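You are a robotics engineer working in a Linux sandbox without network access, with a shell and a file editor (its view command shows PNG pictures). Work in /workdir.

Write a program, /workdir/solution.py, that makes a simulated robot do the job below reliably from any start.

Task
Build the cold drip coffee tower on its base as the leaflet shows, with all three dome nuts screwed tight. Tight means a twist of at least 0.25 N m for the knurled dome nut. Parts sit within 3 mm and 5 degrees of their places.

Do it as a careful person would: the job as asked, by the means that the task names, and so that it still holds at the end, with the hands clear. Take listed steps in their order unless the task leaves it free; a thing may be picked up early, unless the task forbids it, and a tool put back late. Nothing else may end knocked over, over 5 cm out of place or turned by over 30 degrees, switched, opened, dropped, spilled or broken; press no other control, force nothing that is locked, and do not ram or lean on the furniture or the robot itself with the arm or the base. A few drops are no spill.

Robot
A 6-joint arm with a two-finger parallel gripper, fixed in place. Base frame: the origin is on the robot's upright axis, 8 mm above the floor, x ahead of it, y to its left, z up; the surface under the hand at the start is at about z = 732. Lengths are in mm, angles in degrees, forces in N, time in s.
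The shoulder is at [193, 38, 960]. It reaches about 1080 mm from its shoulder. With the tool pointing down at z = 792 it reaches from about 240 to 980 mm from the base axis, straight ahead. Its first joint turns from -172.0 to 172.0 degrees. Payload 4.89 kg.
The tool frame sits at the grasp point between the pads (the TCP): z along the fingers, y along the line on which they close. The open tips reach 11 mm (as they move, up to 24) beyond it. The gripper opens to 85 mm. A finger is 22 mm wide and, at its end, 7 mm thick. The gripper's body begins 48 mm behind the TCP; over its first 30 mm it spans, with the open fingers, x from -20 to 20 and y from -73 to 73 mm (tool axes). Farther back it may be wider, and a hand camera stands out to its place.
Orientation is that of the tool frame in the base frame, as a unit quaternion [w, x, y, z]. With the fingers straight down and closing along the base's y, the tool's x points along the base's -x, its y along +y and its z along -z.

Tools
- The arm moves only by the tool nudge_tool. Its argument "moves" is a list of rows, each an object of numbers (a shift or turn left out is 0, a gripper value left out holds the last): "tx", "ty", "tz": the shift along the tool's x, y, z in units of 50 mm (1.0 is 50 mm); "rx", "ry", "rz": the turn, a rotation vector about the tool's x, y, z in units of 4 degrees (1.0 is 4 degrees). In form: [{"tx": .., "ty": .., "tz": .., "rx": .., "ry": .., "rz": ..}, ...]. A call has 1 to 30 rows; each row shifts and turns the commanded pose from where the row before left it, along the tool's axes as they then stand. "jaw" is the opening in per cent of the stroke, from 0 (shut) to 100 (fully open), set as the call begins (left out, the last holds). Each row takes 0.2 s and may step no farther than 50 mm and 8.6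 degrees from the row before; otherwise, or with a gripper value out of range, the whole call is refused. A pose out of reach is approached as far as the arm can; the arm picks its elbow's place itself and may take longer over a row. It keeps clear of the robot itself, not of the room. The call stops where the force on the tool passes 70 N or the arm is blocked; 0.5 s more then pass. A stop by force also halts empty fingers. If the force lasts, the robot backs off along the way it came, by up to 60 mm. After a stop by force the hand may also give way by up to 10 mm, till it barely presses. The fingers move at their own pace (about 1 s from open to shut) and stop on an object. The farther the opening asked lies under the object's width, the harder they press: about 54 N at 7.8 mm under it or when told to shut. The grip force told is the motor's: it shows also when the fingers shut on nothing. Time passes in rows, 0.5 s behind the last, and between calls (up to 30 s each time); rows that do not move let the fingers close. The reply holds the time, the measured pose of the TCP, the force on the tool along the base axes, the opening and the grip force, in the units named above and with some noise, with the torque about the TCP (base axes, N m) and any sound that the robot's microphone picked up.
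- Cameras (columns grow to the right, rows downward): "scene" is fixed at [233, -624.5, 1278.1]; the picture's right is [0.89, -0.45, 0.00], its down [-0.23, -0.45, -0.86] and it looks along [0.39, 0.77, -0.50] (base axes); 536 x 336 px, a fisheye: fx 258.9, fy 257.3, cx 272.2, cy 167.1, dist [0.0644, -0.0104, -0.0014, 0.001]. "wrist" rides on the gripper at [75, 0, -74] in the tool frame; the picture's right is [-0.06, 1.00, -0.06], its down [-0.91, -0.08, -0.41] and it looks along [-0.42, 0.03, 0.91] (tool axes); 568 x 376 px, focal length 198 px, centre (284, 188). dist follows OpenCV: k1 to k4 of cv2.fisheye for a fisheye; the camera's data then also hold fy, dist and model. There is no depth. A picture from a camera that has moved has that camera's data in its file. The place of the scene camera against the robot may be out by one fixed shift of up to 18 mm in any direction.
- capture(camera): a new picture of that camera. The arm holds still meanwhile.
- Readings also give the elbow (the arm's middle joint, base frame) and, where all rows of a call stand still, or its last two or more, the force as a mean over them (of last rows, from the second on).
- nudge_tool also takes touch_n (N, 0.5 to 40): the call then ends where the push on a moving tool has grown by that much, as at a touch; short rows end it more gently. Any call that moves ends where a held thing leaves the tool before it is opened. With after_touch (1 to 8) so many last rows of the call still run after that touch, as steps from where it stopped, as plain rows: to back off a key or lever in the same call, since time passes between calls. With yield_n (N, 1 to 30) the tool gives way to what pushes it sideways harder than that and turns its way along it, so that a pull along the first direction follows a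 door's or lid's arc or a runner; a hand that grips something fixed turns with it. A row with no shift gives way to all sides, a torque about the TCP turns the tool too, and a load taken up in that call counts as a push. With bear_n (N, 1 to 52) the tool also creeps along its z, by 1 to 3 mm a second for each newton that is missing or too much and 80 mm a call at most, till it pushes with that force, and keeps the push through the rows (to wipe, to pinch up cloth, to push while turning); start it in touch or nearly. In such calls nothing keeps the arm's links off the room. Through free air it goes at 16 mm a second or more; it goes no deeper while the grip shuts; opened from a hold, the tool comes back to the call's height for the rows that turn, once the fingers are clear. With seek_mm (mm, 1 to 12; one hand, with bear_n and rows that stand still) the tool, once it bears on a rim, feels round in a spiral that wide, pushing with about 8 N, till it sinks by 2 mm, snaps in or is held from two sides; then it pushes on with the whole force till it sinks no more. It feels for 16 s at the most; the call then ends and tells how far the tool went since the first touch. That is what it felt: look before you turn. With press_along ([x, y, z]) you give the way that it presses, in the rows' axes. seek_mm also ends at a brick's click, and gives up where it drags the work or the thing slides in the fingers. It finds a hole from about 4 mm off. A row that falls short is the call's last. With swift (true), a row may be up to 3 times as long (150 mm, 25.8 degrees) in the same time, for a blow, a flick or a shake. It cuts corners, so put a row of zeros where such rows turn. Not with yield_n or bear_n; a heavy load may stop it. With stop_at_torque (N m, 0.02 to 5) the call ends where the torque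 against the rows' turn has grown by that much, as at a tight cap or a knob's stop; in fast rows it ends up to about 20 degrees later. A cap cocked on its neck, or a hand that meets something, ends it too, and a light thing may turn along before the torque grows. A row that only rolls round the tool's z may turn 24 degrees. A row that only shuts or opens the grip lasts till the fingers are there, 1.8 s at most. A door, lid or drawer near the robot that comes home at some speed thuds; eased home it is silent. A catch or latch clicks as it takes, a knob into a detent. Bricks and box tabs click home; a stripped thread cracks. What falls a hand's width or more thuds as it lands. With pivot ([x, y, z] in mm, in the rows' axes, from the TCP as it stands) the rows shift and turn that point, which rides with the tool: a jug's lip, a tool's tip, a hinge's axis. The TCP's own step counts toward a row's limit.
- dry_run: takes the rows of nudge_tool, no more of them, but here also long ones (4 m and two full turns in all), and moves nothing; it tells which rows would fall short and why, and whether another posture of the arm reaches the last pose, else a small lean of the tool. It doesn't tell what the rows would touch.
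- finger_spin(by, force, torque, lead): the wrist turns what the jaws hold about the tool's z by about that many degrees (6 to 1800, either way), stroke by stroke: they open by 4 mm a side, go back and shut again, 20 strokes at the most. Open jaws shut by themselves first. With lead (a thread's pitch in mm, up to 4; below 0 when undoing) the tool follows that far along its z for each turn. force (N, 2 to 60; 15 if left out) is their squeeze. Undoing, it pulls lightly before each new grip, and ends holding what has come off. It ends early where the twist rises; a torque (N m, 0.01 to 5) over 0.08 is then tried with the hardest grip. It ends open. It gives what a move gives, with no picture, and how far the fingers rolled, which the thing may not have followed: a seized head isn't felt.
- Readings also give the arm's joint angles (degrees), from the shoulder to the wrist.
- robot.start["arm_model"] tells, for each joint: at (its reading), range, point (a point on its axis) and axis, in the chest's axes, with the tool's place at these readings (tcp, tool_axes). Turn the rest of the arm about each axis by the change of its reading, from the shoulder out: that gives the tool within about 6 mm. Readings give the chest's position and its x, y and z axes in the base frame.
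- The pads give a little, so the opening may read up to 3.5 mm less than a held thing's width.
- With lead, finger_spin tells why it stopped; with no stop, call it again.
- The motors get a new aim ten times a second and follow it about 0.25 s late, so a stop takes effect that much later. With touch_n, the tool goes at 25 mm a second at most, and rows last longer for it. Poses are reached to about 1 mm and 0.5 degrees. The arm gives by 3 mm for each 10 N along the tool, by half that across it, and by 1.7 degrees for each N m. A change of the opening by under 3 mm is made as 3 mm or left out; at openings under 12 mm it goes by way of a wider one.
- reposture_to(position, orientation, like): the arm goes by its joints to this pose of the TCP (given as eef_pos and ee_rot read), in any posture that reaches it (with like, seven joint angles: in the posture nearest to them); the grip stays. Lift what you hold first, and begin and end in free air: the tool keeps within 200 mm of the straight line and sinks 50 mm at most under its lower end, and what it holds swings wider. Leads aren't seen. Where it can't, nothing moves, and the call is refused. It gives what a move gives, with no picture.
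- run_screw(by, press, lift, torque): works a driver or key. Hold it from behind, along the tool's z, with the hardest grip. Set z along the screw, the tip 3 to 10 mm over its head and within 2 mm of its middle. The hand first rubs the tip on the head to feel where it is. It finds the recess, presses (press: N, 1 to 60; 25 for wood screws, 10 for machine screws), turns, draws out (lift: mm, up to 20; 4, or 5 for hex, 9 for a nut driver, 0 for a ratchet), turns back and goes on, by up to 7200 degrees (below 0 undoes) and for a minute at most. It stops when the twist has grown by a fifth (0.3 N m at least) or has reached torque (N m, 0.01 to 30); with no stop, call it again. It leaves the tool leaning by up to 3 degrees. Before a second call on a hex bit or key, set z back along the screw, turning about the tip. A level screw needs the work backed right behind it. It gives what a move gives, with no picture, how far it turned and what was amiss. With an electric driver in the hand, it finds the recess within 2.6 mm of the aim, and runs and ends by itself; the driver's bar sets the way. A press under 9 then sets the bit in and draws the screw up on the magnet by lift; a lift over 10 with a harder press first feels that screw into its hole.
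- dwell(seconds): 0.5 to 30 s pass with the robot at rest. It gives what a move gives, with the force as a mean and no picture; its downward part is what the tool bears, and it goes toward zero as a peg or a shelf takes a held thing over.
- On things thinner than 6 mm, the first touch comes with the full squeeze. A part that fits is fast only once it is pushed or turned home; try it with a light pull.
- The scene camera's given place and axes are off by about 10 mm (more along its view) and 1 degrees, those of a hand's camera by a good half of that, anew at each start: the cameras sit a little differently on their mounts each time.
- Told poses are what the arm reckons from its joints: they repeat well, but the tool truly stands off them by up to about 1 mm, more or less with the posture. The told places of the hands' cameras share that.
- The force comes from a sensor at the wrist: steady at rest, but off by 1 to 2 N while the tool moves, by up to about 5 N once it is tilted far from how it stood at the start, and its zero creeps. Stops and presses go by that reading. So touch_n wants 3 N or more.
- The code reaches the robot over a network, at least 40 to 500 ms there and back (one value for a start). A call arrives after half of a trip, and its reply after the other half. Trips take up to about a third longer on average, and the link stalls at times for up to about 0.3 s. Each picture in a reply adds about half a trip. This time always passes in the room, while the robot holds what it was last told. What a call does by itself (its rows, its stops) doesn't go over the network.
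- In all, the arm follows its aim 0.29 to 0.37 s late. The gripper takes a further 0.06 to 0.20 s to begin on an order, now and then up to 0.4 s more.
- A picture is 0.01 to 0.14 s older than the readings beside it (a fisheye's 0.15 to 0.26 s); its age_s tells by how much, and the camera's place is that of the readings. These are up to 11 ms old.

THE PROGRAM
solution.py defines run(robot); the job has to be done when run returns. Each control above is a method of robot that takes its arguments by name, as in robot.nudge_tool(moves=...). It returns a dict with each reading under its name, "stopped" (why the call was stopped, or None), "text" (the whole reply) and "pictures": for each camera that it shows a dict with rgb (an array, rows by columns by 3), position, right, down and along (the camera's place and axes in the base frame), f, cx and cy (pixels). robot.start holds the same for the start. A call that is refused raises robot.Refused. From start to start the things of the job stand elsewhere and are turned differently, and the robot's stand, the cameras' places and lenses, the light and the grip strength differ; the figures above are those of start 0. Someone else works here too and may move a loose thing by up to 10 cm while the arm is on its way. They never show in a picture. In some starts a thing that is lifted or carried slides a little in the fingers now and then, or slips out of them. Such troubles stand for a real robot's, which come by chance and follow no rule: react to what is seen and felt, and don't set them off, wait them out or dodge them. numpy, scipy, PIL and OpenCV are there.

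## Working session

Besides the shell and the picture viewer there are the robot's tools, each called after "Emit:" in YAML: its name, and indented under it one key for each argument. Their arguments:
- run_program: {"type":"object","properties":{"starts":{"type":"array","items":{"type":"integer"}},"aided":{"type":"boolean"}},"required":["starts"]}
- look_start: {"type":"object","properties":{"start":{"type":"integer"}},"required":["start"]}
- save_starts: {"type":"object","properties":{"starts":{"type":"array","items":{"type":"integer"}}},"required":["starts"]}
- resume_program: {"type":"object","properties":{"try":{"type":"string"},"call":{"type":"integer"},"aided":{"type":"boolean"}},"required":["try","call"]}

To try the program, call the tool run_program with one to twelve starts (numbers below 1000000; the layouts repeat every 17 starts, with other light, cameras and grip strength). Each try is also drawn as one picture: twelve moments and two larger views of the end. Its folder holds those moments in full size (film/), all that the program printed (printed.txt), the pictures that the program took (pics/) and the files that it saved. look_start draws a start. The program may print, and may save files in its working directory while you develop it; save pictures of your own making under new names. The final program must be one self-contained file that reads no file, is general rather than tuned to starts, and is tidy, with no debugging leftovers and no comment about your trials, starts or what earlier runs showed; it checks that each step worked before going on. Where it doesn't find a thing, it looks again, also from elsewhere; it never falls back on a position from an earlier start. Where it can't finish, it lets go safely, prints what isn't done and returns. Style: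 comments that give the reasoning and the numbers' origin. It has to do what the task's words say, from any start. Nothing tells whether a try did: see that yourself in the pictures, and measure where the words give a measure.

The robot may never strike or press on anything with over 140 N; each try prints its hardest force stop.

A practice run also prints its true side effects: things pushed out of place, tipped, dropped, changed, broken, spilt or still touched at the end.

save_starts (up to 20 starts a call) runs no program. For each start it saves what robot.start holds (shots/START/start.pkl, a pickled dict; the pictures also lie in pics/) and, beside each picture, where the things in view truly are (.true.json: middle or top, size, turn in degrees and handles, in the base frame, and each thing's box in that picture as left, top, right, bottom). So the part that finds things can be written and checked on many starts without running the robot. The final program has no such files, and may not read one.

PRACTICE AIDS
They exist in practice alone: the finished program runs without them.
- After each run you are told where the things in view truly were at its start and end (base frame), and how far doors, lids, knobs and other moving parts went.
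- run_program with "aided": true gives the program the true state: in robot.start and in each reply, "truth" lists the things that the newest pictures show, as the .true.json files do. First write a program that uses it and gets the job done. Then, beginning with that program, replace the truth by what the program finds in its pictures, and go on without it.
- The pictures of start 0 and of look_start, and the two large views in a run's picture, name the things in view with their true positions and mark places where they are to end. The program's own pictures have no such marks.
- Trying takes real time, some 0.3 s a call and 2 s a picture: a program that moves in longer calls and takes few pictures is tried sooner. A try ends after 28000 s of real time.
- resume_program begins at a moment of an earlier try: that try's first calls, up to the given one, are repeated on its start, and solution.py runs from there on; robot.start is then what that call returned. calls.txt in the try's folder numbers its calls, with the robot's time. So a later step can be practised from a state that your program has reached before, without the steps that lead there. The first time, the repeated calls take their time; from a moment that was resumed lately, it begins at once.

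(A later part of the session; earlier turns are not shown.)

```bash
cd /workdir && ls -la . src && cat src/a_shapes.py
```

```text
.:
total 96
drwxr-xr-x  8 agent agent 4096 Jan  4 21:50 .
drwxr-xr-x 22 root  root  4096 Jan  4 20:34 ..
-rw-r--r--  1 agent agent 3945 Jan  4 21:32 ba.py
-rw-r--r--  1 agent agent 1576 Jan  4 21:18 leaf.py
-rw-r--r--  1 agent agent 2643 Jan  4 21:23 lib0.py
-rw-r--r--  1 agent agent  688 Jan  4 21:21 lsall.py
-rw-r--r--  1 agent agent  663 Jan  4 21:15 mont.py
-rw-r--r--  1 agent agent 1298 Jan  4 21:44 off.py
drwxr-xr-x  2 agent agent 4096 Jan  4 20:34 pics
-rw-r--r--  1 agent agent 3719 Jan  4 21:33 prof.py
-rw-r--r--  1 agent agent 1549 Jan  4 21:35 prof2.py
drwxr-xr-x 23 agent agent 4096 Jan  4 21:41 runs
drwxr-xr-x 25 agent agent 4096 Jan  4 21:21 shots
-rw-r--r--  1 agent agent 3674 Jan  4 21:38 solution.py
drwxr-xr-x  2 agent agent 4096 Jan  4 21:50 src
drwxr-xr-x  3 agent agent 4096 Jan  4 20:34 start0
-rw-r--r--  1 agent agent  905 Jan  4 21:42 t1.py
-rw-r--r--  1 agent agent  928 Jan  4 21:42 t2.py
-rw-r--r--  1 agent agent 1665 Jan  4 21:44 t3.py
-rw-r--r--  1 agent agent 1709 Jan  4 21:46 t4.py
-rw-r--r--  1 agent agent 2201 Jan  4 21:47 t5.py
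-rw-r--r--  1 agent agent 1854 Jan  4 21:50 t6.py
drwxr-xr-x  2 agent agent 4096 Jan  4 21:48 tmp
-rw-r--r--  1 agent agent  644 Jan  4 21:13 util.py

src:
total 68
drwxr-xr-x 2 agent agent  4096 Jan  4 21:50 .
drwxr-xr-x 8 agent agent  4096 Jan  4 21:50 ..
-rw-r--r-- 1 agent agent  8786 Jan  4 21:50 a_shapes.py
-rw-r--r-- 1 agent agent 17486 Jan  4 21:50 b_vision.py
-rw-r--r-- 1 agent agent  7601 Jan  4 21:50 c_arm.py
-rw-r--r-- 1 agent agent 18714 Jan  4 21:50 d_job.py
"""Builds the cold drip coffee tower in the order of its leaflet.

Everything is found with the wrist camera, whose mount is first calibrated from
the pictures themselves. The kit's parts are turned shapes of known proportions,
so their rims and outlines are fitted to the edges in the pictures: on the bench,
in the fingers and on the tower. Lengths are in mm, angles in degrees.
"""
import functools
import itertools

import cv2
import numpy as np
from scipy.optimize import least_squares
from scipy.spatial.transform import Rotation

UP = np.array([0.0, 0.0, 1.0])


def unit(v):
    return v / (np.linalg.norm(v, axis=-1, keepdims=True) + 1e-12)


def turn(vector):
    """Rotation matrix of a rotation vector."""
    return Rotation.from_rotvec(vector, degrees=True).as_matrix()


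def turn_vector(matrix):
    return Rotation.from_matrix(matrix).as_rotvec(degrees=True)


def level(bearing):
    """Level unit vector(s) at a bearing from the x axis."""
    a = np.radians(bearing)
    return np.stack([np.cos(a), np.sin(a), 0 * a], -1)


def bearing_of(v):
    return np.degrees(np.arctan2(v[1], v[0]))


def wrap(angle, period=360):
    return (angle + period / 2) % period - period / 2


def apart(a, b):
    """Distance as seen from above."""
    return float(np.hypot(a[0] - b[0], a[1] - b[1]))


# --------------------------------------------------------------------------
# The kit. Sizes are triangulated from close pictures and hold for a base plate
# 160 mm across; the whole kit is scaled by what the plate measures.
# --------------------------------------------------------------------------

ROD_CIRCLE = 66.0
ROD_TOP = 203.5
SPOKES = level(np.array([0.0, 120.0, 240.0]))


class Shape:
    """A part about its own upright axis, with z = 0 at its foot.

    hub describes what lies round that axis, spoke what lies round each of the
    three rod places. Each has rims (r, z), walls (r, z0, z1) whose outline
    shows, opaque tubes (inner r, outer r, z0, z1) and glass (r, z0, z1).
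    """

    def __init__(self, name, height, radius, hub, spoke=None, arm_edges=()):
        self.name, self.height, self.radius = name, height, radius
        self.round = spoke is None
        groups = [(np.zeros(3), hub)]
        if spoke:
            groups += [(ROD_CIRCLE * s, spoke) for s in SPOKES]

        def gather(key, width):
            rows = [(*at[:2], *row) for at, group in groups for row in group.get(key, ())]
            return np.array(rows, float).reshape(-1, width + 2)

        self.rims, self.walls = gather("rims", 2), gather("walls", 3)
        self.tubes = gather("tubes", 4)
        self.bulk = np.vstack([self.tubes[:, [0, 1, 3, 4, 5]], gather("glass", 3)])
        points, tangents = [], []
        for x, y, r, z in self.rims:
            out = level(np.linspace(0, 360, int(np.clip(2.5 * r, 16, 72)), endpoint=False))
            points.append([x, y, z] + r * out)
            tangents.append(np.cross(UP, out))
        for along, (start, end, side, z) in itertools.product(SPOKES, arm_edges):
            run = np.linspace(start, end, 7)[:, None] * along
            points.append(run + side * np.cross(UP, along) + z * UP)
            tangents.append(np.tile(along, (7, 1)))
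        self.points, self.tangents = np.vstack(points), np.vstack(tangents)

    def hides(self, points, eye):
        """Which points lie behind opaque material, for an eye in the part's frame."""
        way = unit(eye - points)
        start = (points + 0.7 * way)[:, None]
        x, y, inner, outer, z0, z1 = self.tubes.T
        rise = np.where(np.abs(way[:, 2:]) < 1e-6, 1e-6, way[:, 2:])
        ta, tb = (z0 + 0.2 - start[..., 2]) / rise, (z1 - 0.2 - start[..., 2]) / rise
        t0, t1 = np.maximum(np.minimum(ta, tb), 0), np.maximum(ta, tb)
        t1 = np.minimum(t1, np.linalg.norm(eye - points, axis=1)[:, None])
        dx, dy = start[..., 0] - x, start[..., 1] - y
        wx, wy = way[:, :1], way[:, 1:2]
        nearest = np.clip(-(dx * wx + dy * wy) / (wx ** 2 + wy ** 2 + 1e-12), t0, t1)
        r0, r1, least = (np.hypot(dx + t * wx, dy + t * wy) for t in (t0, t1, nearest))
        return ((t1 > t0) & (least < outer - 0.2) & (np.maximum(r0, r1) > inner + 0.2)).any(1)

    def outline(self, eye):
        """Points and tangents of the edges that such an eye sees."""
        points, tangents = [self.points], [self.tangents]
        for x, y, r, z0, z1 in self.walls:
            distance = apart(eye, (x, y))
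            if distance > 1.3 * r:
                heights = np.arange(z0 + 1.5, z1, 3.0)[:, None] * UP
                for side in np.degrees(np.arccos(r / distance)) * np.array([-1, 1]):
                    out = level(bearing_of(eye - [x, y, 0]) + side)
                    points.append([x, y, 0] + r * out + heights)
                    tangents.append(np.tile(UP, (len(heights), 1)))
        points, tangents = np.vstack(points), np.vstack(tangents)
        seen = ~self.hides(points, eye)
        return points[seen], tangents[seen]


BASE = Shape(
    "base", ROD_TOP, 80,
    dict(rims=[(80, 0), (80, 10.5), (29, 20), (33, 20)],
         tubes=[(0, 80, 0, 12), (29, 33, 12, 20)]),
    dict(rims=[(8.9, 105), (2.7, ROD_TOP)], walls=[(9, 12, 105), (4, 105, 202)],
         tubes=[(0, 9, 12, 105), (0, 4, 105, ROD_TOP)]))
FLASK = Shape(
    "flask", 66, 28,
    dict(rims=[(28, 3), (25, 3), (28, 40), (25, 40), (18.5, 54), (15.5, 54), (18.5, 66),
               (15.5, 66)],
         walls=[(28, 0, 40), (18.5, 54, 66)], glass=[(28, 0, 46), (18.5, 46, 66)]))
SHELF = Shape(
    "shelf", 12, 78,
    dict(rims=[(22.6, 11.2), (22.6, 1), (36, 12), (36, 0)], tubes=[(22.6, 36, 0, 12)]),
    dict(rims=[(4.9, 11), (12, 12), (12, 0)], walls=[(12, 0, 12)], tubes=[(5.7, 12, 0, 12)]),
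    arm_edges=[(38, 55, -8, 12), (38, 55, 8, 12)])
CYLINDER = Shape(
    "coffee cylinder", 56, 27,
    dict(rims=[(22, 3), (27, 33), (27, 38), (21.9, 38), (22, 56), (19, 56)],
         walls=[(22, 0, 33), (22, 38, 56)], tubes=[(22, 27, 33, 38)], glass=[(22, 0, 56)]))
FILTER = Shape(
    "ceramic filter", 74, 18,
    dict(rims=[(18, 0), (18, 6), (2, 74)], walls=[(18, 0, 6), (3.5, 6, 71)],
         tubes=[(0, 18, 0, 6), (0, 3.5, 6, 74)]))
SPREADER = Shape(
    "drip spreader", 18, 23.5,
    dict(rims=[(23.4, 6), (23.4, 18), (20.4, 18), (20.4, 9), (4.2, 9)], walls=[(23.4, 6, 18)],
         tubes=[(15, 18.4, 0, 6), (4.2, 23.4, 6, 9), (20.4, 23.4, 9, 18)]))
PILLAR = Shape(
    "pillar", 60, 11,
    dict(rims=[(11, 0), (11, 60), (4.8, 59), (4.8, 1)], walls=[(11, 0, 60)],
         tubes=[(5.7, 11, 0, 60), (0, 10, 2, 58)]))
NUT = Shape(
    "dome nut", 22.5, 12.3,
    dict(rims=[(12.3, 0), (12.1, 15), (10, 15)], walls=[(12.2, 0, 15)],
         tubes=[(0, 12.3, 0, 15), (0, 8, 15, 19), (0, 4, 19, 22.5)]))
VESSEL = Shape(
    "water vessel", 75, 29,
    dict(rims=[(22, 0), (29, 12), (29, 17), (26, 17), (29, 75), (26, 75)],
         walls=[(22, 0, 12), (29, 12, 75)],
         tubes=[(0, 22, 0, 12), (0, 29, 12, 17)], glass=[(29, 17, 75)]))
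LID = Shape(
    "lid", 28, 30,
    dict(rims=[(30, 6), (30, 9), (28.2, 11.3), (7.7, 11.3), (9, 26), (7, 28)],
         walls=[(8.4, 15, 22)], tubes=[(0, 25.4, 0, 6), (0, 30, 6, 9), (0, 28, 9, 11.3),
                                       (0, 7.7, 11.3, 28)]))

LEAFLET_ORDER = [FLASK, SHELF, CYLINDER, FILTER, SPREADER, PILLAR, PILLAR, PILLAR, SHELF,
                 NUT, NUT, NUT, VESSEL, LID]


class Body:
    """A shape at a place (its foot), with its axes and scale."""

    def __init__(self, shape, place, axes, scale):
        self.shape, self.scale = shape, scale
        self.place, self.axes = np.array(place, float), np.array(axes, float)

    def outward(self, points):
        return self.place + self.scale * np.asarray(points, float) @ self.axes.T

    def inward(self, points):
        return (points - self.place) @ self.axes / self.scale

    @property
    def middle(self):
        return self.outward(UP * self.shape.height / 2)

    @property
    def lean(self):
        return np.degrees(np.arccos(np.clip(self.axes[2, 2], -1, 1)))

    def moved(self, shift=(0, 0, 0), by=(0, 0, 0), grow=0.0, about=None):
        about, rotation = self.place if about is None else about, turn(by)
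        return Body(self.shape, about + rotation @ (self.place - about) + shift,
                    rotation @ self.axes, self.scale + grow)

    def posts(self):
        """Upright cylinders (x, y, radius, top) that cover the body."""
        rows, slant = [], np.sin(np.radians(self.lean))
        for x, y, r, z0, z1 in self.shape.bulk:
            for z in np.linspace(z1, z0, (self.lean > 5) + 1 + int((z1 - z0) * slant / 8)):
                at = self.outward([x, y, z])
                rows.append((at[0], at[1], r * self.scale, at[2] + r * self.scale * slant))
        return np.array(rows)
```

```bash
cd /workdir && cat src/b_vision.py
```

```text
# --------------------------------------------------------------------------
# The hand's outline. The fingers are four-bar links, 57 mm long from a pivot
# 12.7 mm off the middle and 80 mm behind the TCP, which gives the data sheet's
# tips: 11 mm beyond the TCP when open, 24 mm when shut.
# --------------------------------------------------------------------------

def tip_reach(opening):
    return 11 + 0.96 * (np.sqrt(57.15 ** 2 - (opening / 2 - 5.1) ** 2) - 43.2)


def hand_bars(opening):
    """The hand as bars in the tool frame: (end, end, half thickness, half width in x)."""
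    tip, half = tip_reach(opening), opening / 2
    joint = (half + 7.6, tip - 47.5)
    elbow = (joint[0] + 17.5, joint[1] - 7)
    crank = (np.interp(opening, [0, 21, 51, 85], [58, 61, 64, 64]), -67 - 0.27 * opening)
    sides = [((half + 3.5, tip), (half + 3.5, tip - 38), 3.5, 11),
             ((half + 9, tip - 6), (half + 9, tip - 44), 4.5, 8),
             ((joint[0], joint[1] + 6), (12.7, -85), 6, 19.5),
             (joint, (elbow[0] + 4, elbow[1]), 6, 13.5),
             (elbow, (crank[0], crank[1] - 6), 6, 13.5),
             ((12, -50), (12, -110), 14, 20), ((32, -70), (32, -110), 12, 20)]
    return [(np.array([0, side * a[0], a[1]]), np.array([0, side * b[0], b[1]]), thick, wide)
            for side in (-1, 1) for a, b, thick, wide in sides]


def bar_points(a, b, thick, wide, spacing):
    """Points on a bar's faces."""
    across = unit(np.cross(b - a, [1.0, 0, 0]))
    spans = (np.linalg.norm(b - a), 2 * thick, 2 * wide)
    grid = np.stack(np.meshgrid(*[np.linspace(-1, 1, 2 + int(s / spacing)) for s in spans]), -1)
    grid = grid[np.abs(grid).max(-1) == 1]
    return (a + b) / 2 + grid @ np.array([(b - a) / 2, thick * across, [wide, 0, 0]])


@functools.cache
def hand_points(opening):
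    """The whole hand, with the camera on +x, the box on -x and the wrist behind."""
    blocks = [((88, 0, -88), (88, 0, -125), 18, 22), ((52, 0, -108), (52, 0, -135), 10, 15),
              ((-46, 0, -88), (-46, 0, -128), 18, 11)]
    bars = hand_bars(opening) + [(np.array(a, float), np.array(b, float), t, w)
                                 for a, b, t, w in blocks]
    wrist = [39 * level(np.arange(0, 360, 10.0)) - z * UP for z in range(108, 200, 15)]
    return np.vstack([bar_points(*bar, 6) for bar in bars] + wrist)


# --------------------------------------------------------------------------
# Pictures
# --------------------------------------------------------------------------

class Mount:
    """How the wrist camera truly sits: a shift and a turn in its told axes."""

    def __init__(self):
        self.error = np.zeros(6)
        self.known = False


class View:
    """One wrist picture with the tool's pose and opening at that moment."""

    def __init__(self, picture, mount, tcp, tool, opening):
        self.rgb, self.f, self.mount = picture["rgb"], picture["f"], mount
        self.tcp, self.tool, self.opening = tcp, tool, opening
        # cx, cy count from the picture's corner; pixel indices from its first pixel's middle.
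        self.centre = np.array([picture["cx"], picture["cy"]]) - 0.5
        axes = np.array([picture[k] for k in ("right", "down", "along")], float).T
        self.told_axes = Rotation.from_matrix(axes).as_matrix()
        self.told_eye = np.array(picture["position"], float)
        # Colour slopes relative to the local brightness, in units of the picture's own
        # grain, so that neither the light nor the camera's noise sets a threshold.
        smooth = cv2.GaussianBlur(self.rgb.astype(np.float32), (0, 0), 0.6)
        light = np.sqrt(cv2.GaussianBlur(smooth.mean(2), (0, 0), 4) + 15)[..., None]
        self.dx, self.dy = cv2.Scharr(smooth, -1, 1, 0) / light, cv2.Scharr(smooth, -1, 0, 1) / light
        grain = np.percentile(np.sqrt((self.dx ** 2 + self.dy ** 2).sum(2)), 50)
        self.dx /= grain
        self.dy /= grain
        self.apply_mount()

    def apply_mount(self):
        self.eye = self.told_eye + self.told_axes @ self.mount.error[:3]
        self.axes = self.told_axes @ turn(self.mount.error[3:])
        self.level = None
        covered = np.zeros(self.rgb.shape[:2], np.uint8)
        for bar in hand_bars(self.opening):
            corners = self.pixels(self.tcp + bar_points(*bar, 1e3) @ self.tool.T)
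            cv2.fillConvexPoly(covered, cv2.convexHull(corners.round().astype(np.int32)), 1)
        margin = 7 if self.mount.known else 31
        self.free = cv2.dilate(covered, np.ones((margin, margin), np.uint8)) == 0
        self.free[:3] = self.free[-3:] = self.free[:, :3] = self.free[:, -3:] = False

    def pixels(self, points):
        local = (points - self.eye) @ self.axes
        return self.centre + self.f * local[..., :2] / np.maximum(local[..., 2:], 5.0)

    def shows(self, pixels):
        """Whether pixels lie in the picture and off the fingers."""
        at = np.clip(pixels.round(), 0, np.array(self.free.shape[::-1]) - 1).astype(int)
        return self.free[at[..., 1], at[..., 0]]

    def slopes(self, pixels, normals):
        """Strength of the colour slope across and along lines, for rows of pixels."""
        at = pixels.astype(np.float32)
        dx, dy = (cv2.remap(d, at, None, cv2.INTER_LINEAR) for d in (self.dx, self.dy))
        nx, ny = normals[..., :1].astype(np.float32), normals[..., 1:].astype(np.float32)
        across, along = dx * nx + dy * ny, dx * ny - dy * nx
        return (np.sqrt(np.einsum("...i,...i", across, across)),
                np.sqrt(np.einsum("...i,...i", along, along)))

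    def level_edges(self):
        """Per pixel: the edge there, taken as level, by the cosine and sine of twice its
        bearing (times its worth), and whether the pixel shows the room at all."""
        if self.level is None:
            xx, yy, xy = ((a * b).sum(2) for a, b in
                          ((self.dx, self.dx), (self.dy, self.dy), (self.dx, self.dy)))
            angle, power = 0.5 * np.arctan2(2 * xy, xx - yy), np.hypot(2 * xy, xx - yy)
            v, u = np.indices(angle.shape)
            nx, ny = np.cos(angle), np.sin(angle)
            nz = -(nx * (u - self.centre[0]) + ny * (v - self.centre[1])) / self.f
            normal = np.dstack([nx, ny, nz]) @ self.axes.T
            twice = 2 * np.arctan2(normal[..., 1], normal[..., 0])
            worth = power / (power + 5) * self.free
            self.level = np.dstack([worth * np.cos(twice), worth * np.sin(twice),
                                    self.free]).astype(np.float32)
        return self.level

    def edges_of(self, body, others=()):
        """The body's visible edge points, and their normals in the picture."""
        points, tangents = body.shape.outline(body.inward(self.eye))
        points, tangents = body.outward(points), tangents @ body.axes.T
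        pixels = self.pixels(points)
        seen = self.shows(pixels)
        for other in others:
            seen &= ~other.shape.hides(other.inward(points), other.inward(self.eye))
        run = unit(self.pixels(points + 0.1 * tangents) - pixels)
        return points[seen], (run[:, ::-1] * [1, -1])[seen], seen.mean()


def edge_worth(across, along):
    """0 to 1: how surely there is an edge in the expected direction. It saturates early,
    so that the faint rims of glass count nearly as much as those of dark wood."""
    clean = np.maximum(across - 1.5 * along, 0) ** 2
    return clean / (clean + 3.0)


def match(body, views, shifts=np.zeros((1, 3)), others=()):
    """Share of the body's edges that the views show, for each shift of the body."""
    total, count = np.zeros(len(shifts)), 0.0
    for view in views:
        points, normals, share = view.edges_of(body, others)
        if share < 0.3:
            continue
        step = 1 + len(points) * len(shifts) // 60000
        points, normals = points[::step], normals[::step]
        weight = share / np.sum((view.eye - body.middle) ** 2)
        worth = edge_worth(*view.slopes(view.pixels(points + shifts[:, None]), normals))
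        total += weight * worth.mean(1)
        count += weight
    return total / count if count else total


def slide(body, views, span, step, others=(), ways=np.eye(3)[:2]):
    """The body at its best match on a grid of shifts in a plane, and that match."""
    ticks = np.arange(-span, span + step / 2, step)
    shifts = np.stack(np.meshgrid(ticks, ticks), -1).reshape(-1, 2) @ ways
    scores = match(body, views, shifts, others)
    return body.moved(shifts[scores.argmax()]), scores.max()


def fit(body, views, doubt, others=(), frame=np.eye(3), about=None, widths=(2, 1.5, 1, 1)):
    """Draws the body's edges onto the nearest edges of the views.

    doubt holds how far off the body may be: three shifts and three turns (about
    a point, in the axes of frame) and the scale; a zero pins that freedom.
    widths are the search widths in pixels, round by round.
    """
    doubt = np.array(doubt, float)
    free = np.flatnonzero(doubt)
    change = np.zeros(7)

    def changed(x):
        return body.moved(frame @ x[:3], frame @ x[3:6], x[6], about)

    for width in widths:
        now = changed(change)
        nudged = [changed(change + 1e-3 * np.eye(7)[k]) for k in free]
        offsets = np.arange(-2 * width - 0.5, 2 * width + 0.6, 0.5)
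        rates, gaps, worths = [], [], []
        for view in views:
            points, normals, _ = view.edges_of(now, others)
            if len(points) < 10:
                continue
            pixels, rows = view.pixels(points), np.arange(len(points))
            across, along = view.slopes(pixels[:, None] + offsets[:, None] * normals[:, None],
                                        normals[:, None])
            across = cv2.GaussianBlur(across, (3, 1), 0)
            before, here, after = across[:, :-2], across[:, 1:-1], across[:, 2:]
            worth = edge_worth(here, along[:, 1:-1]) * ((here >= before) & (here > after))
            best = (worth * np.exp(-0.5 * (offsets[1:-1] / width) ** 2)).argmax(1)
            a, b, c = before[rows, best], here[rows, best], after[rows, best]
            gaps.append(offsets[1:-1][best] + 0.25 * (c - a) / np.maximum(2 * b - a - c, 1e-6))
            worths.append(worth[rows, best])
            local = now.inward(points)
            rates.append(np.stack([((view.pixels(n.outward(local)) - pixels) * normals).sum(1)
                                   for n in nudged], 1) / 1e-3)
        if not gaps:
            break
        rate, gap, worth = np.vstack(rates), np.concatenate(gaps), np.concatenate(worths)
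        step = np.zeros(len(free))
        for _ in range(6):
            weight = worth / (1 + ((gap - rate @ step) / (0.4 * width)) ** 2)
            step = np.linalg.solve(rate.T @ (rate * weight[:, None]) + np.diag(doubt[free] ** -2),
                                   rate.T @ (weight * gap) - change[free] / doubt[free] ** 2)
        change[free] += step
    return changed(change)


def feature_tracks(views):
    """Spots that show in three views or more: (view, track, direction in the camera)."""
    sift = cv2.SIFT_create(contrastThreshold=0.015, enable_precise_upscale=True)
    spots = []
    for view in views:
        keys, looks = sift.detectAndCompute(cv2.cvtColor(view.rgb, cv2.COLOR_RGB2GRAY),
                                            view.free.astype(np.uint8))
        small = [i for i, key in enumerate(keys) if key.size < 8]  # large blobs have no sharp place
        flat = (np.array([keys[i].pt for i in small]).reshape(-1, 2) - view.centre) / view.f
        spots.append((np.c_[flat, np.ones(len(flat))], looks[small] if small else None))
    parent = {}

    def root(spot):
        while parent.setdefault(spot, spot) != spot:
            spot = parent[spot]
        return spot

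    for i, j in itertools.combinations(range(len(views)), 2):
        if min(len(spots[i][0]), len(spots[j][0])) < 8:
            continue
        pairs = [a for a, b in cv2.BFMatcher().knnMatch(spots[i][1], spots[j][1], 2)
                 if a.distance < 0.7 * b.distance]
        for pair in pairs if len(pairs) >= 8 else ():
            a, b = spots[i][0][pair.queryIdx], spots[j][0][pair.trainIdx]
            normal = unit(np.cross(views[i].axes @ a, views[j].axes @ b))
            # Rays to one spot miss each other by no more than twice the mount's error.
            if abs(normal @ (views[j].eye - views[i].eye)) < (2 if views[i].mount.known else 22):
                parent[root((i, *a))] = root((j, *b))
    tracks = {}
    for spot in list(parent):
        tracks.setdefault(root(spot), []).append(spot)
    sound = [t for t in tracks.values() if 3 <= len(t) == len({spot[0] for spot in t})]
    rows = np.array([(k, *spot) for k, track in enumerate(sound) for spot in track]).reshape(-1, 5)
    return rows[:, 1].astype(int), rows[:, 0].astype(int), rows[:, 2:]


def calibrate(views):
    """Finds the mount's error by bundle adjustment; returns the well-seen spots in the room."""
    mount = views[0].mount
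    seen_in, track, direction = feature_tracks(views)
    if len(track) < 60:
        return np.zeros((0, 3))
    told_axes = np.array([v.told_axes for v in views])[seen_in]
    told_eyes = np.array([v.told_eye for v in views])[seen_in]

    def triangulate(error):
        axes, eyes = told_axes @ turn(error[3:]), told_eyes + told_axes @ error[:3]
        rays = unit(np.einsum("nij,nj->ni", axes, direction))
        weight = np.ones(len(rays))
        for _ in range(2):
            off_ray = (np.eye(3) - rays[:, :, None] * rays[:, None]) * weight[:, None, None]
            a, b = np.zeros((track.max() + 1, 3, 3)), np.zeros((track.max() + 1, 3, 1))
            np.add.at(a, track, off_ray)
            np.add.at(b, track, off_ray @ eyes[..., None])
            spots = np.linalg.solve(a + 1e-12 * np.eye(3), b)[track, :, 0]
            local = np.einsum("nji,nj->ni", axes, spots - eyes)
            weight = (300 / np.maximum(np.linalg.norm(local, axis=1), 50)) ** 2
        return spots, views[0].f * (local[:, :2] / np.maximum(local[:, 2:], 20) - direction[:, :2])

    good = np.ones(len(track), bool)
    for limit in (3, 1.5, 1) if mount.known else (9, 3, 1.5):
        mount.error = least_squares(lambda e: triangulate(e)[1][good].ravel(), mount.error,
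                                    loss="cauchy", f_scale=limit / 3, max_nfev=12).x
        spots, misses = triangulate(mount.error)
        worst = np.zeros(track.max() + 1)
        np.maximum.at(worst, track, np.linalg.norm(misses, axis=1))
        good = worst[track] < limit
        if good.sum() < 30:
            return np.zeros((0, 3))
    mount.known = True
    for view in views:
        view.apply_mount()
    return np.unique(spots[good & (np.bincount(track)[track] > 3)], axis=0)


class Chart:
    """A level grid over the bench, on which the edges of all views are laid together."""

    def __init__(self, views, centre, span, step):
        self.views, self.step = views, step
        self.corner = np.array(centre[:2]) - span
        self.size = int(2 * span / step) + 1
        self.fields = {}

    def laid(self, view, image, z, how=cv2.INTER_LINEAR):
        lens = np.array([[view.f, 0, view.centre[0]], [0, view.f, view.centre[1]], [0, 0, 1]])
        grid = np.c_[self.step * np.eye(3)[:, :2], np.r_[self.corner, z] - view.eye]
        return cv2.warpPerspective(image, lens @ view.axes.T @ grid, (self.size, self.size),
                                   flags=how | cv2.WARP_INVERSE_MAP)

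    def field(self, z):
        """Edges at one height, as the cosine and sine of twice their direction. Edges that
        truly lie at this height add up over the views; all others blur out."""
        if z not in self.fields:
            total = np.zeros((3, self.size, self.size), np.float32)
            ticks = np.arange(self.size, dtype=np.float32) * self.step
            for view in self.views:
                x, y, h = (np.r_[self.corner, z] - view.eye).astype(np.float32)
                nearness = h * h / ((ticks + x) ** 2 + (ticks[:, None] + y) ** 2 + h * h) ** 2
                total += self.laid(view, view.level_edges(), z).transpose(2, 0, 1) * nearness
            self.fields[z] = total[:2] / (total[2] + 0.1 * total[2].max())
        return self.fields[z]

    def rings(self, rims):
        """For each grid point, how well level circles (x, y, r, z) about it show."""
        score, length = 0, 0
        for z in np.unique(rims[:, 3]):
            here = rims[rims[:, 3] == z]
            half = int((np.hypot(here[:, 0], here[:, 1]) + here[:, 2]).max() / self.step) + 3
            gy, gx = np.mgrid[-half:half + 1, -half:half + 1] * self.step
            kernel = 0
            for x, y, r, _ in here:
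                out = gx - x + 1j * (gy - y)
                band = np.exp(-((np.abs(out) - r) / self.step) ** 2)
                kernel, length = kernel + band * np.exp(2j * np.angle(out)), length + band.sum()
            for part, plane in zip((kernel.real, kernel.imag), self.field(z)):
                score = score + cv2.filter2D(plane, -1, part.astype(np.float32),
                                             borderType=cv2.BORDER_CONSTANT)
        return score / length

    def peaks(self, score, count, spacing):
        window = np.ones((2 * int(spacing / self.step) + 1,) * 2, np.uint8)
        at = np.argwhere((score == cv2.dilate(score, window)) & (score > 0))
        at = at[np.argsort(-score[tuple(at.T)])[:count]]
        return self.corner + self.step * at[:, ::-1]
```

```bash
cd /workdir && cat src/c_arm.py
```

```text
# --------------------------------------------------------------------------
# The arm
# --------------------------------------------------------------------------

class Setback(Exception):
    """A step did not work out; the job looks again and tries anew."""


def hand(heading, tilt=0.0):
    """Tool axes with the camera looking towards heading and the fingers leaning that way."""
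    return turn(heading * UP) @ turn([0, -tilt, 0]) @ np.diag([-1.0, 1, -1])


def heading_of(tool):
    return bearing_of(np.cross(tool[:, 1], UP) - tool[:, 0])


def gap(points, radii, posts):
    """Least distance from balls to upright posts (x, y, radius, top), told up to 40 mm."""
    reach = np.max(radii) + 40
    low, high = points.min(0) - reach, points.max(0) + reach
    posts = posts[(posts[:, :2] + posts[:, 2:3] > low[:2]).all(1)
                  & (posts[:, :2] - posts[:, 2:3] < high[:2]).all(1) & (posts[:, 3] > low[2])]
    least = 40.0
    for x, y, radius, top in posts:
        out = np.sqrt((points[:, 0] - x) ** 2 + (points[:, 1] - y) ** 2) - radius
        over = points[:, 2] - top
        distance = np.where((out > 0) & (over > 0), np.sqrt(out ** 2 + over ** 2),
                            np.maximum(out, over))
        least = min(least, (distance - radii).min())
    return least


class Arm:
    """Moves the tool between poses (TCP, axes) in the base frame and keeps its readings."""

    STROKE = 85.1
    LINK_RADIUS = 42  # the forearm and the wrist housings, as the scene camera shows them

    def __init__(self, robot):
        self.robot, self.mount = robot, Mount()
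        self.read(robot.start)
        model = robot.start["arm_model"]
        points, axes = np.array(model["point"]), np.array(model["axis"])
        self.shoulder = points[0] + robot.start["chest position"]
        self.sideways = (points[6] - points[0]) @ axes[1]
        self.upper, self.fore = (np.linalg.norm(np.cross(points[b] - points[a], axes[1]))
                                 for a, b in ((1, 3), (3, 4)))
        self.wrist = abs((points[6] - points[5]) @ axes[5])
        self.hand = (model["tcp"] - points[5]) @ axes[6]
        self.roll_limit = model["range"][6][1]

    def read(self, reply):
        w, x, y, z = reply["ee_rot"]
        self.tcp, self.tool = np.array(reply["eef_pos"]), Rotation.from_quat([x, y, z, w]).as_matrix()
        self.opening, self.reply = reply["opening"], reply
        return reply

    @property
    def pose(self):
        return self.tcp, self.tool

    def bearing(self, place):
        return bearing_of(place - self.shoulder)

    def joints(self, tcp, tool):
        """The bearing of the arm's plane, and the wrist's three corners from the hand back."""
        last = tcp - self.hand * tool[:, 2]
        plane = self.bearing(last) - np.degrees(
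            np.arcsin(min(1, self.sideways / apart(last, self.shoulder))))
        left = level(plane + 90)
        middle = last - self.wrist * unit(np.cross(tool[:, 2], left))
        return plane, last, middle, middle - self.sideways * left

    def spare(self, tcp, tool):
        """How much farther the elbow could stretch at a pose."""
        return self.upper + self.fore - np.linalg.norm(self.joints(tcp, tool)[3] - self.shoulder)

    def roll(self, tcp, tool):
        """The hand's heading against the arm's plane, which the last joint has to make."""
        return wrap(heading_of(tool) - self.joints(tcp, tool)[0])

    def reaches(self, tcp, tool, spare=6):
        return self.spare(tcp, tool) >= spare and abs(self.roll(tcp, tool)) < self.roll_limit - 12

    def drawn_in(self, tcp, tool, spare=6):
        """The pose, taken towards the robot as far as is needed to reach it."""
        inward = -level(self.bearing(tcp))
        for _ in range(20):
            short = spare - self.spare(tcp, tool)
            if short <= 0:
                break
            tcp = tcp + inward * (short + 0.1)
        return tcp, tool

    def links(self, tcp, tool):
        """Points along the forearm and the wrist."""
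        plane, last, middle, first = self.joints(tcp, tool)
        span = min(np.linalg.norm(first - self.shoulder), self.upper + self.fore)
        out, left = unit(first - self.shoulder), level(plane + 90)
        along = (span ** 2 + self.upper ** 2 - self.fore ** 2) / (2 * span)
        elbow = (self.shoulder + along * out
                 + np.sqrt(max(self.upper ** 2 - along ** 2, 0)) * np.cross(out, left))
        pieces = [(elbow, first, 20), (first - 20 * left, middle, 9), (middle, last, 6),
                  (last - 20 * tool[:, 2], last + 50 * tool[:, 2], 5)]
        return np.vstack([np.linspace(a, b, n) for a, b, n in pieces])

    def between(self, start, end, shares):
        """Poses on the straight way. The hand turns the way round that its last joint allows."""
        (p0, r0), (p1, r1) = start, end
        h0 = heading_of(r0)
        swing = (self.roll(*end) - self.roll(*start)
                 + wrap(self.joints(*end)[0] - self.joints(*start)[0]))
        lean0, lean1 = turn(-h0 * UP) @ r0, turn(-(h0 + swing) * UP) @ r1
        change = turn_vector(lean0.T @ lean1)
        return [(p0 + s * (p1 - p0), turn((h0 + s * swing) * UP) @ lean0 @ turn(s * change))
                for s in shares]

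    def line(self, start, end, step=36.0):
        """One pose for each row of a straight move, with short rows to start and to stop."""
        poses = self.between(start, end, np.linspace(0, 1, 5))
        angle = sum(np.linalg.norm(turn_vector(a[1].T @ b[1])) for a, b in zip(poses, poses[1:]))
        need = max(np.linalg.norm(end[0] - start[0]) / step, angle / 7.5)
        paces = [0.35] + [1] * int(np.ceil(max(need - 0.7, 0))) + [0.35]
        return self.between(start, end, np.cumsum(paces) / sum(paces))

    def follow(self, poses, **options):
        """Runs through poses, a row each, and rests; returns why it stopped, if it did."""
        rows, (tcp, tool) = [], self.pose
        for next_tcp, next_tool in poses:
            step = np.r_[(next_tcp - tcp) @ tool / 50, turn_vector(tool.T @ next_tool) / 4]
            rows.append(dict(zip(("tx", "ty", "tz", "rx", "ry", "rz"), step.tolist())))
            tcp, tool = next_tcp, next_tool
        rows.append({})
        for first in range(0, len(rows), 30):
            reply = self.read(self.robot.nudge_tool(moves=rows[first:first + 30], **options))
            if reply["stopped"]:
                return reply["stopped"]
        return None

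    def settle(self, tcp, tool):
        """Takes out what is left over after a move."""
        for _ in range(3):
            if (np.linalg.norm(tcp - self.tcp) < 0.25
                    and np.linalg.norm(turn_vector(tool.T @ self.tool)) < 0.25):
                break
            self.follow(self.line(self.pose, (tcp, tool)))

    def feel(self, tcp, step, force=5.0):
        """Goes straight to a place in rows of that length; tells whether something stopped it."""
        count = max(1, int(np.ceil(np.linalg.norm(tcp - self.tcp) / step)))
        poses = [(at, self.tool) for at in np.linspace(self.tcp, tcp, count + 1)[1:]]
        return self.follow(poses, touch_n=force)

    def jaws(self, opening):
        jaw = float(np.clip(100 * opening / self.STROKE, 0, 100))
        rows = 4 + int(abs(opening - self.opening) / 17)  # 17 mm a row, after up to 0.6 s of delay
        self.read(self.robot.nudge_tool(moves=[{}] * rows, jaw=jaw))

    def look(self):
        picture = self.robot.capture(camera="wrist")["pictures"]["wrist"]
        return View(picture, self.mount, self.tcp, self.tool, self.opening)
```

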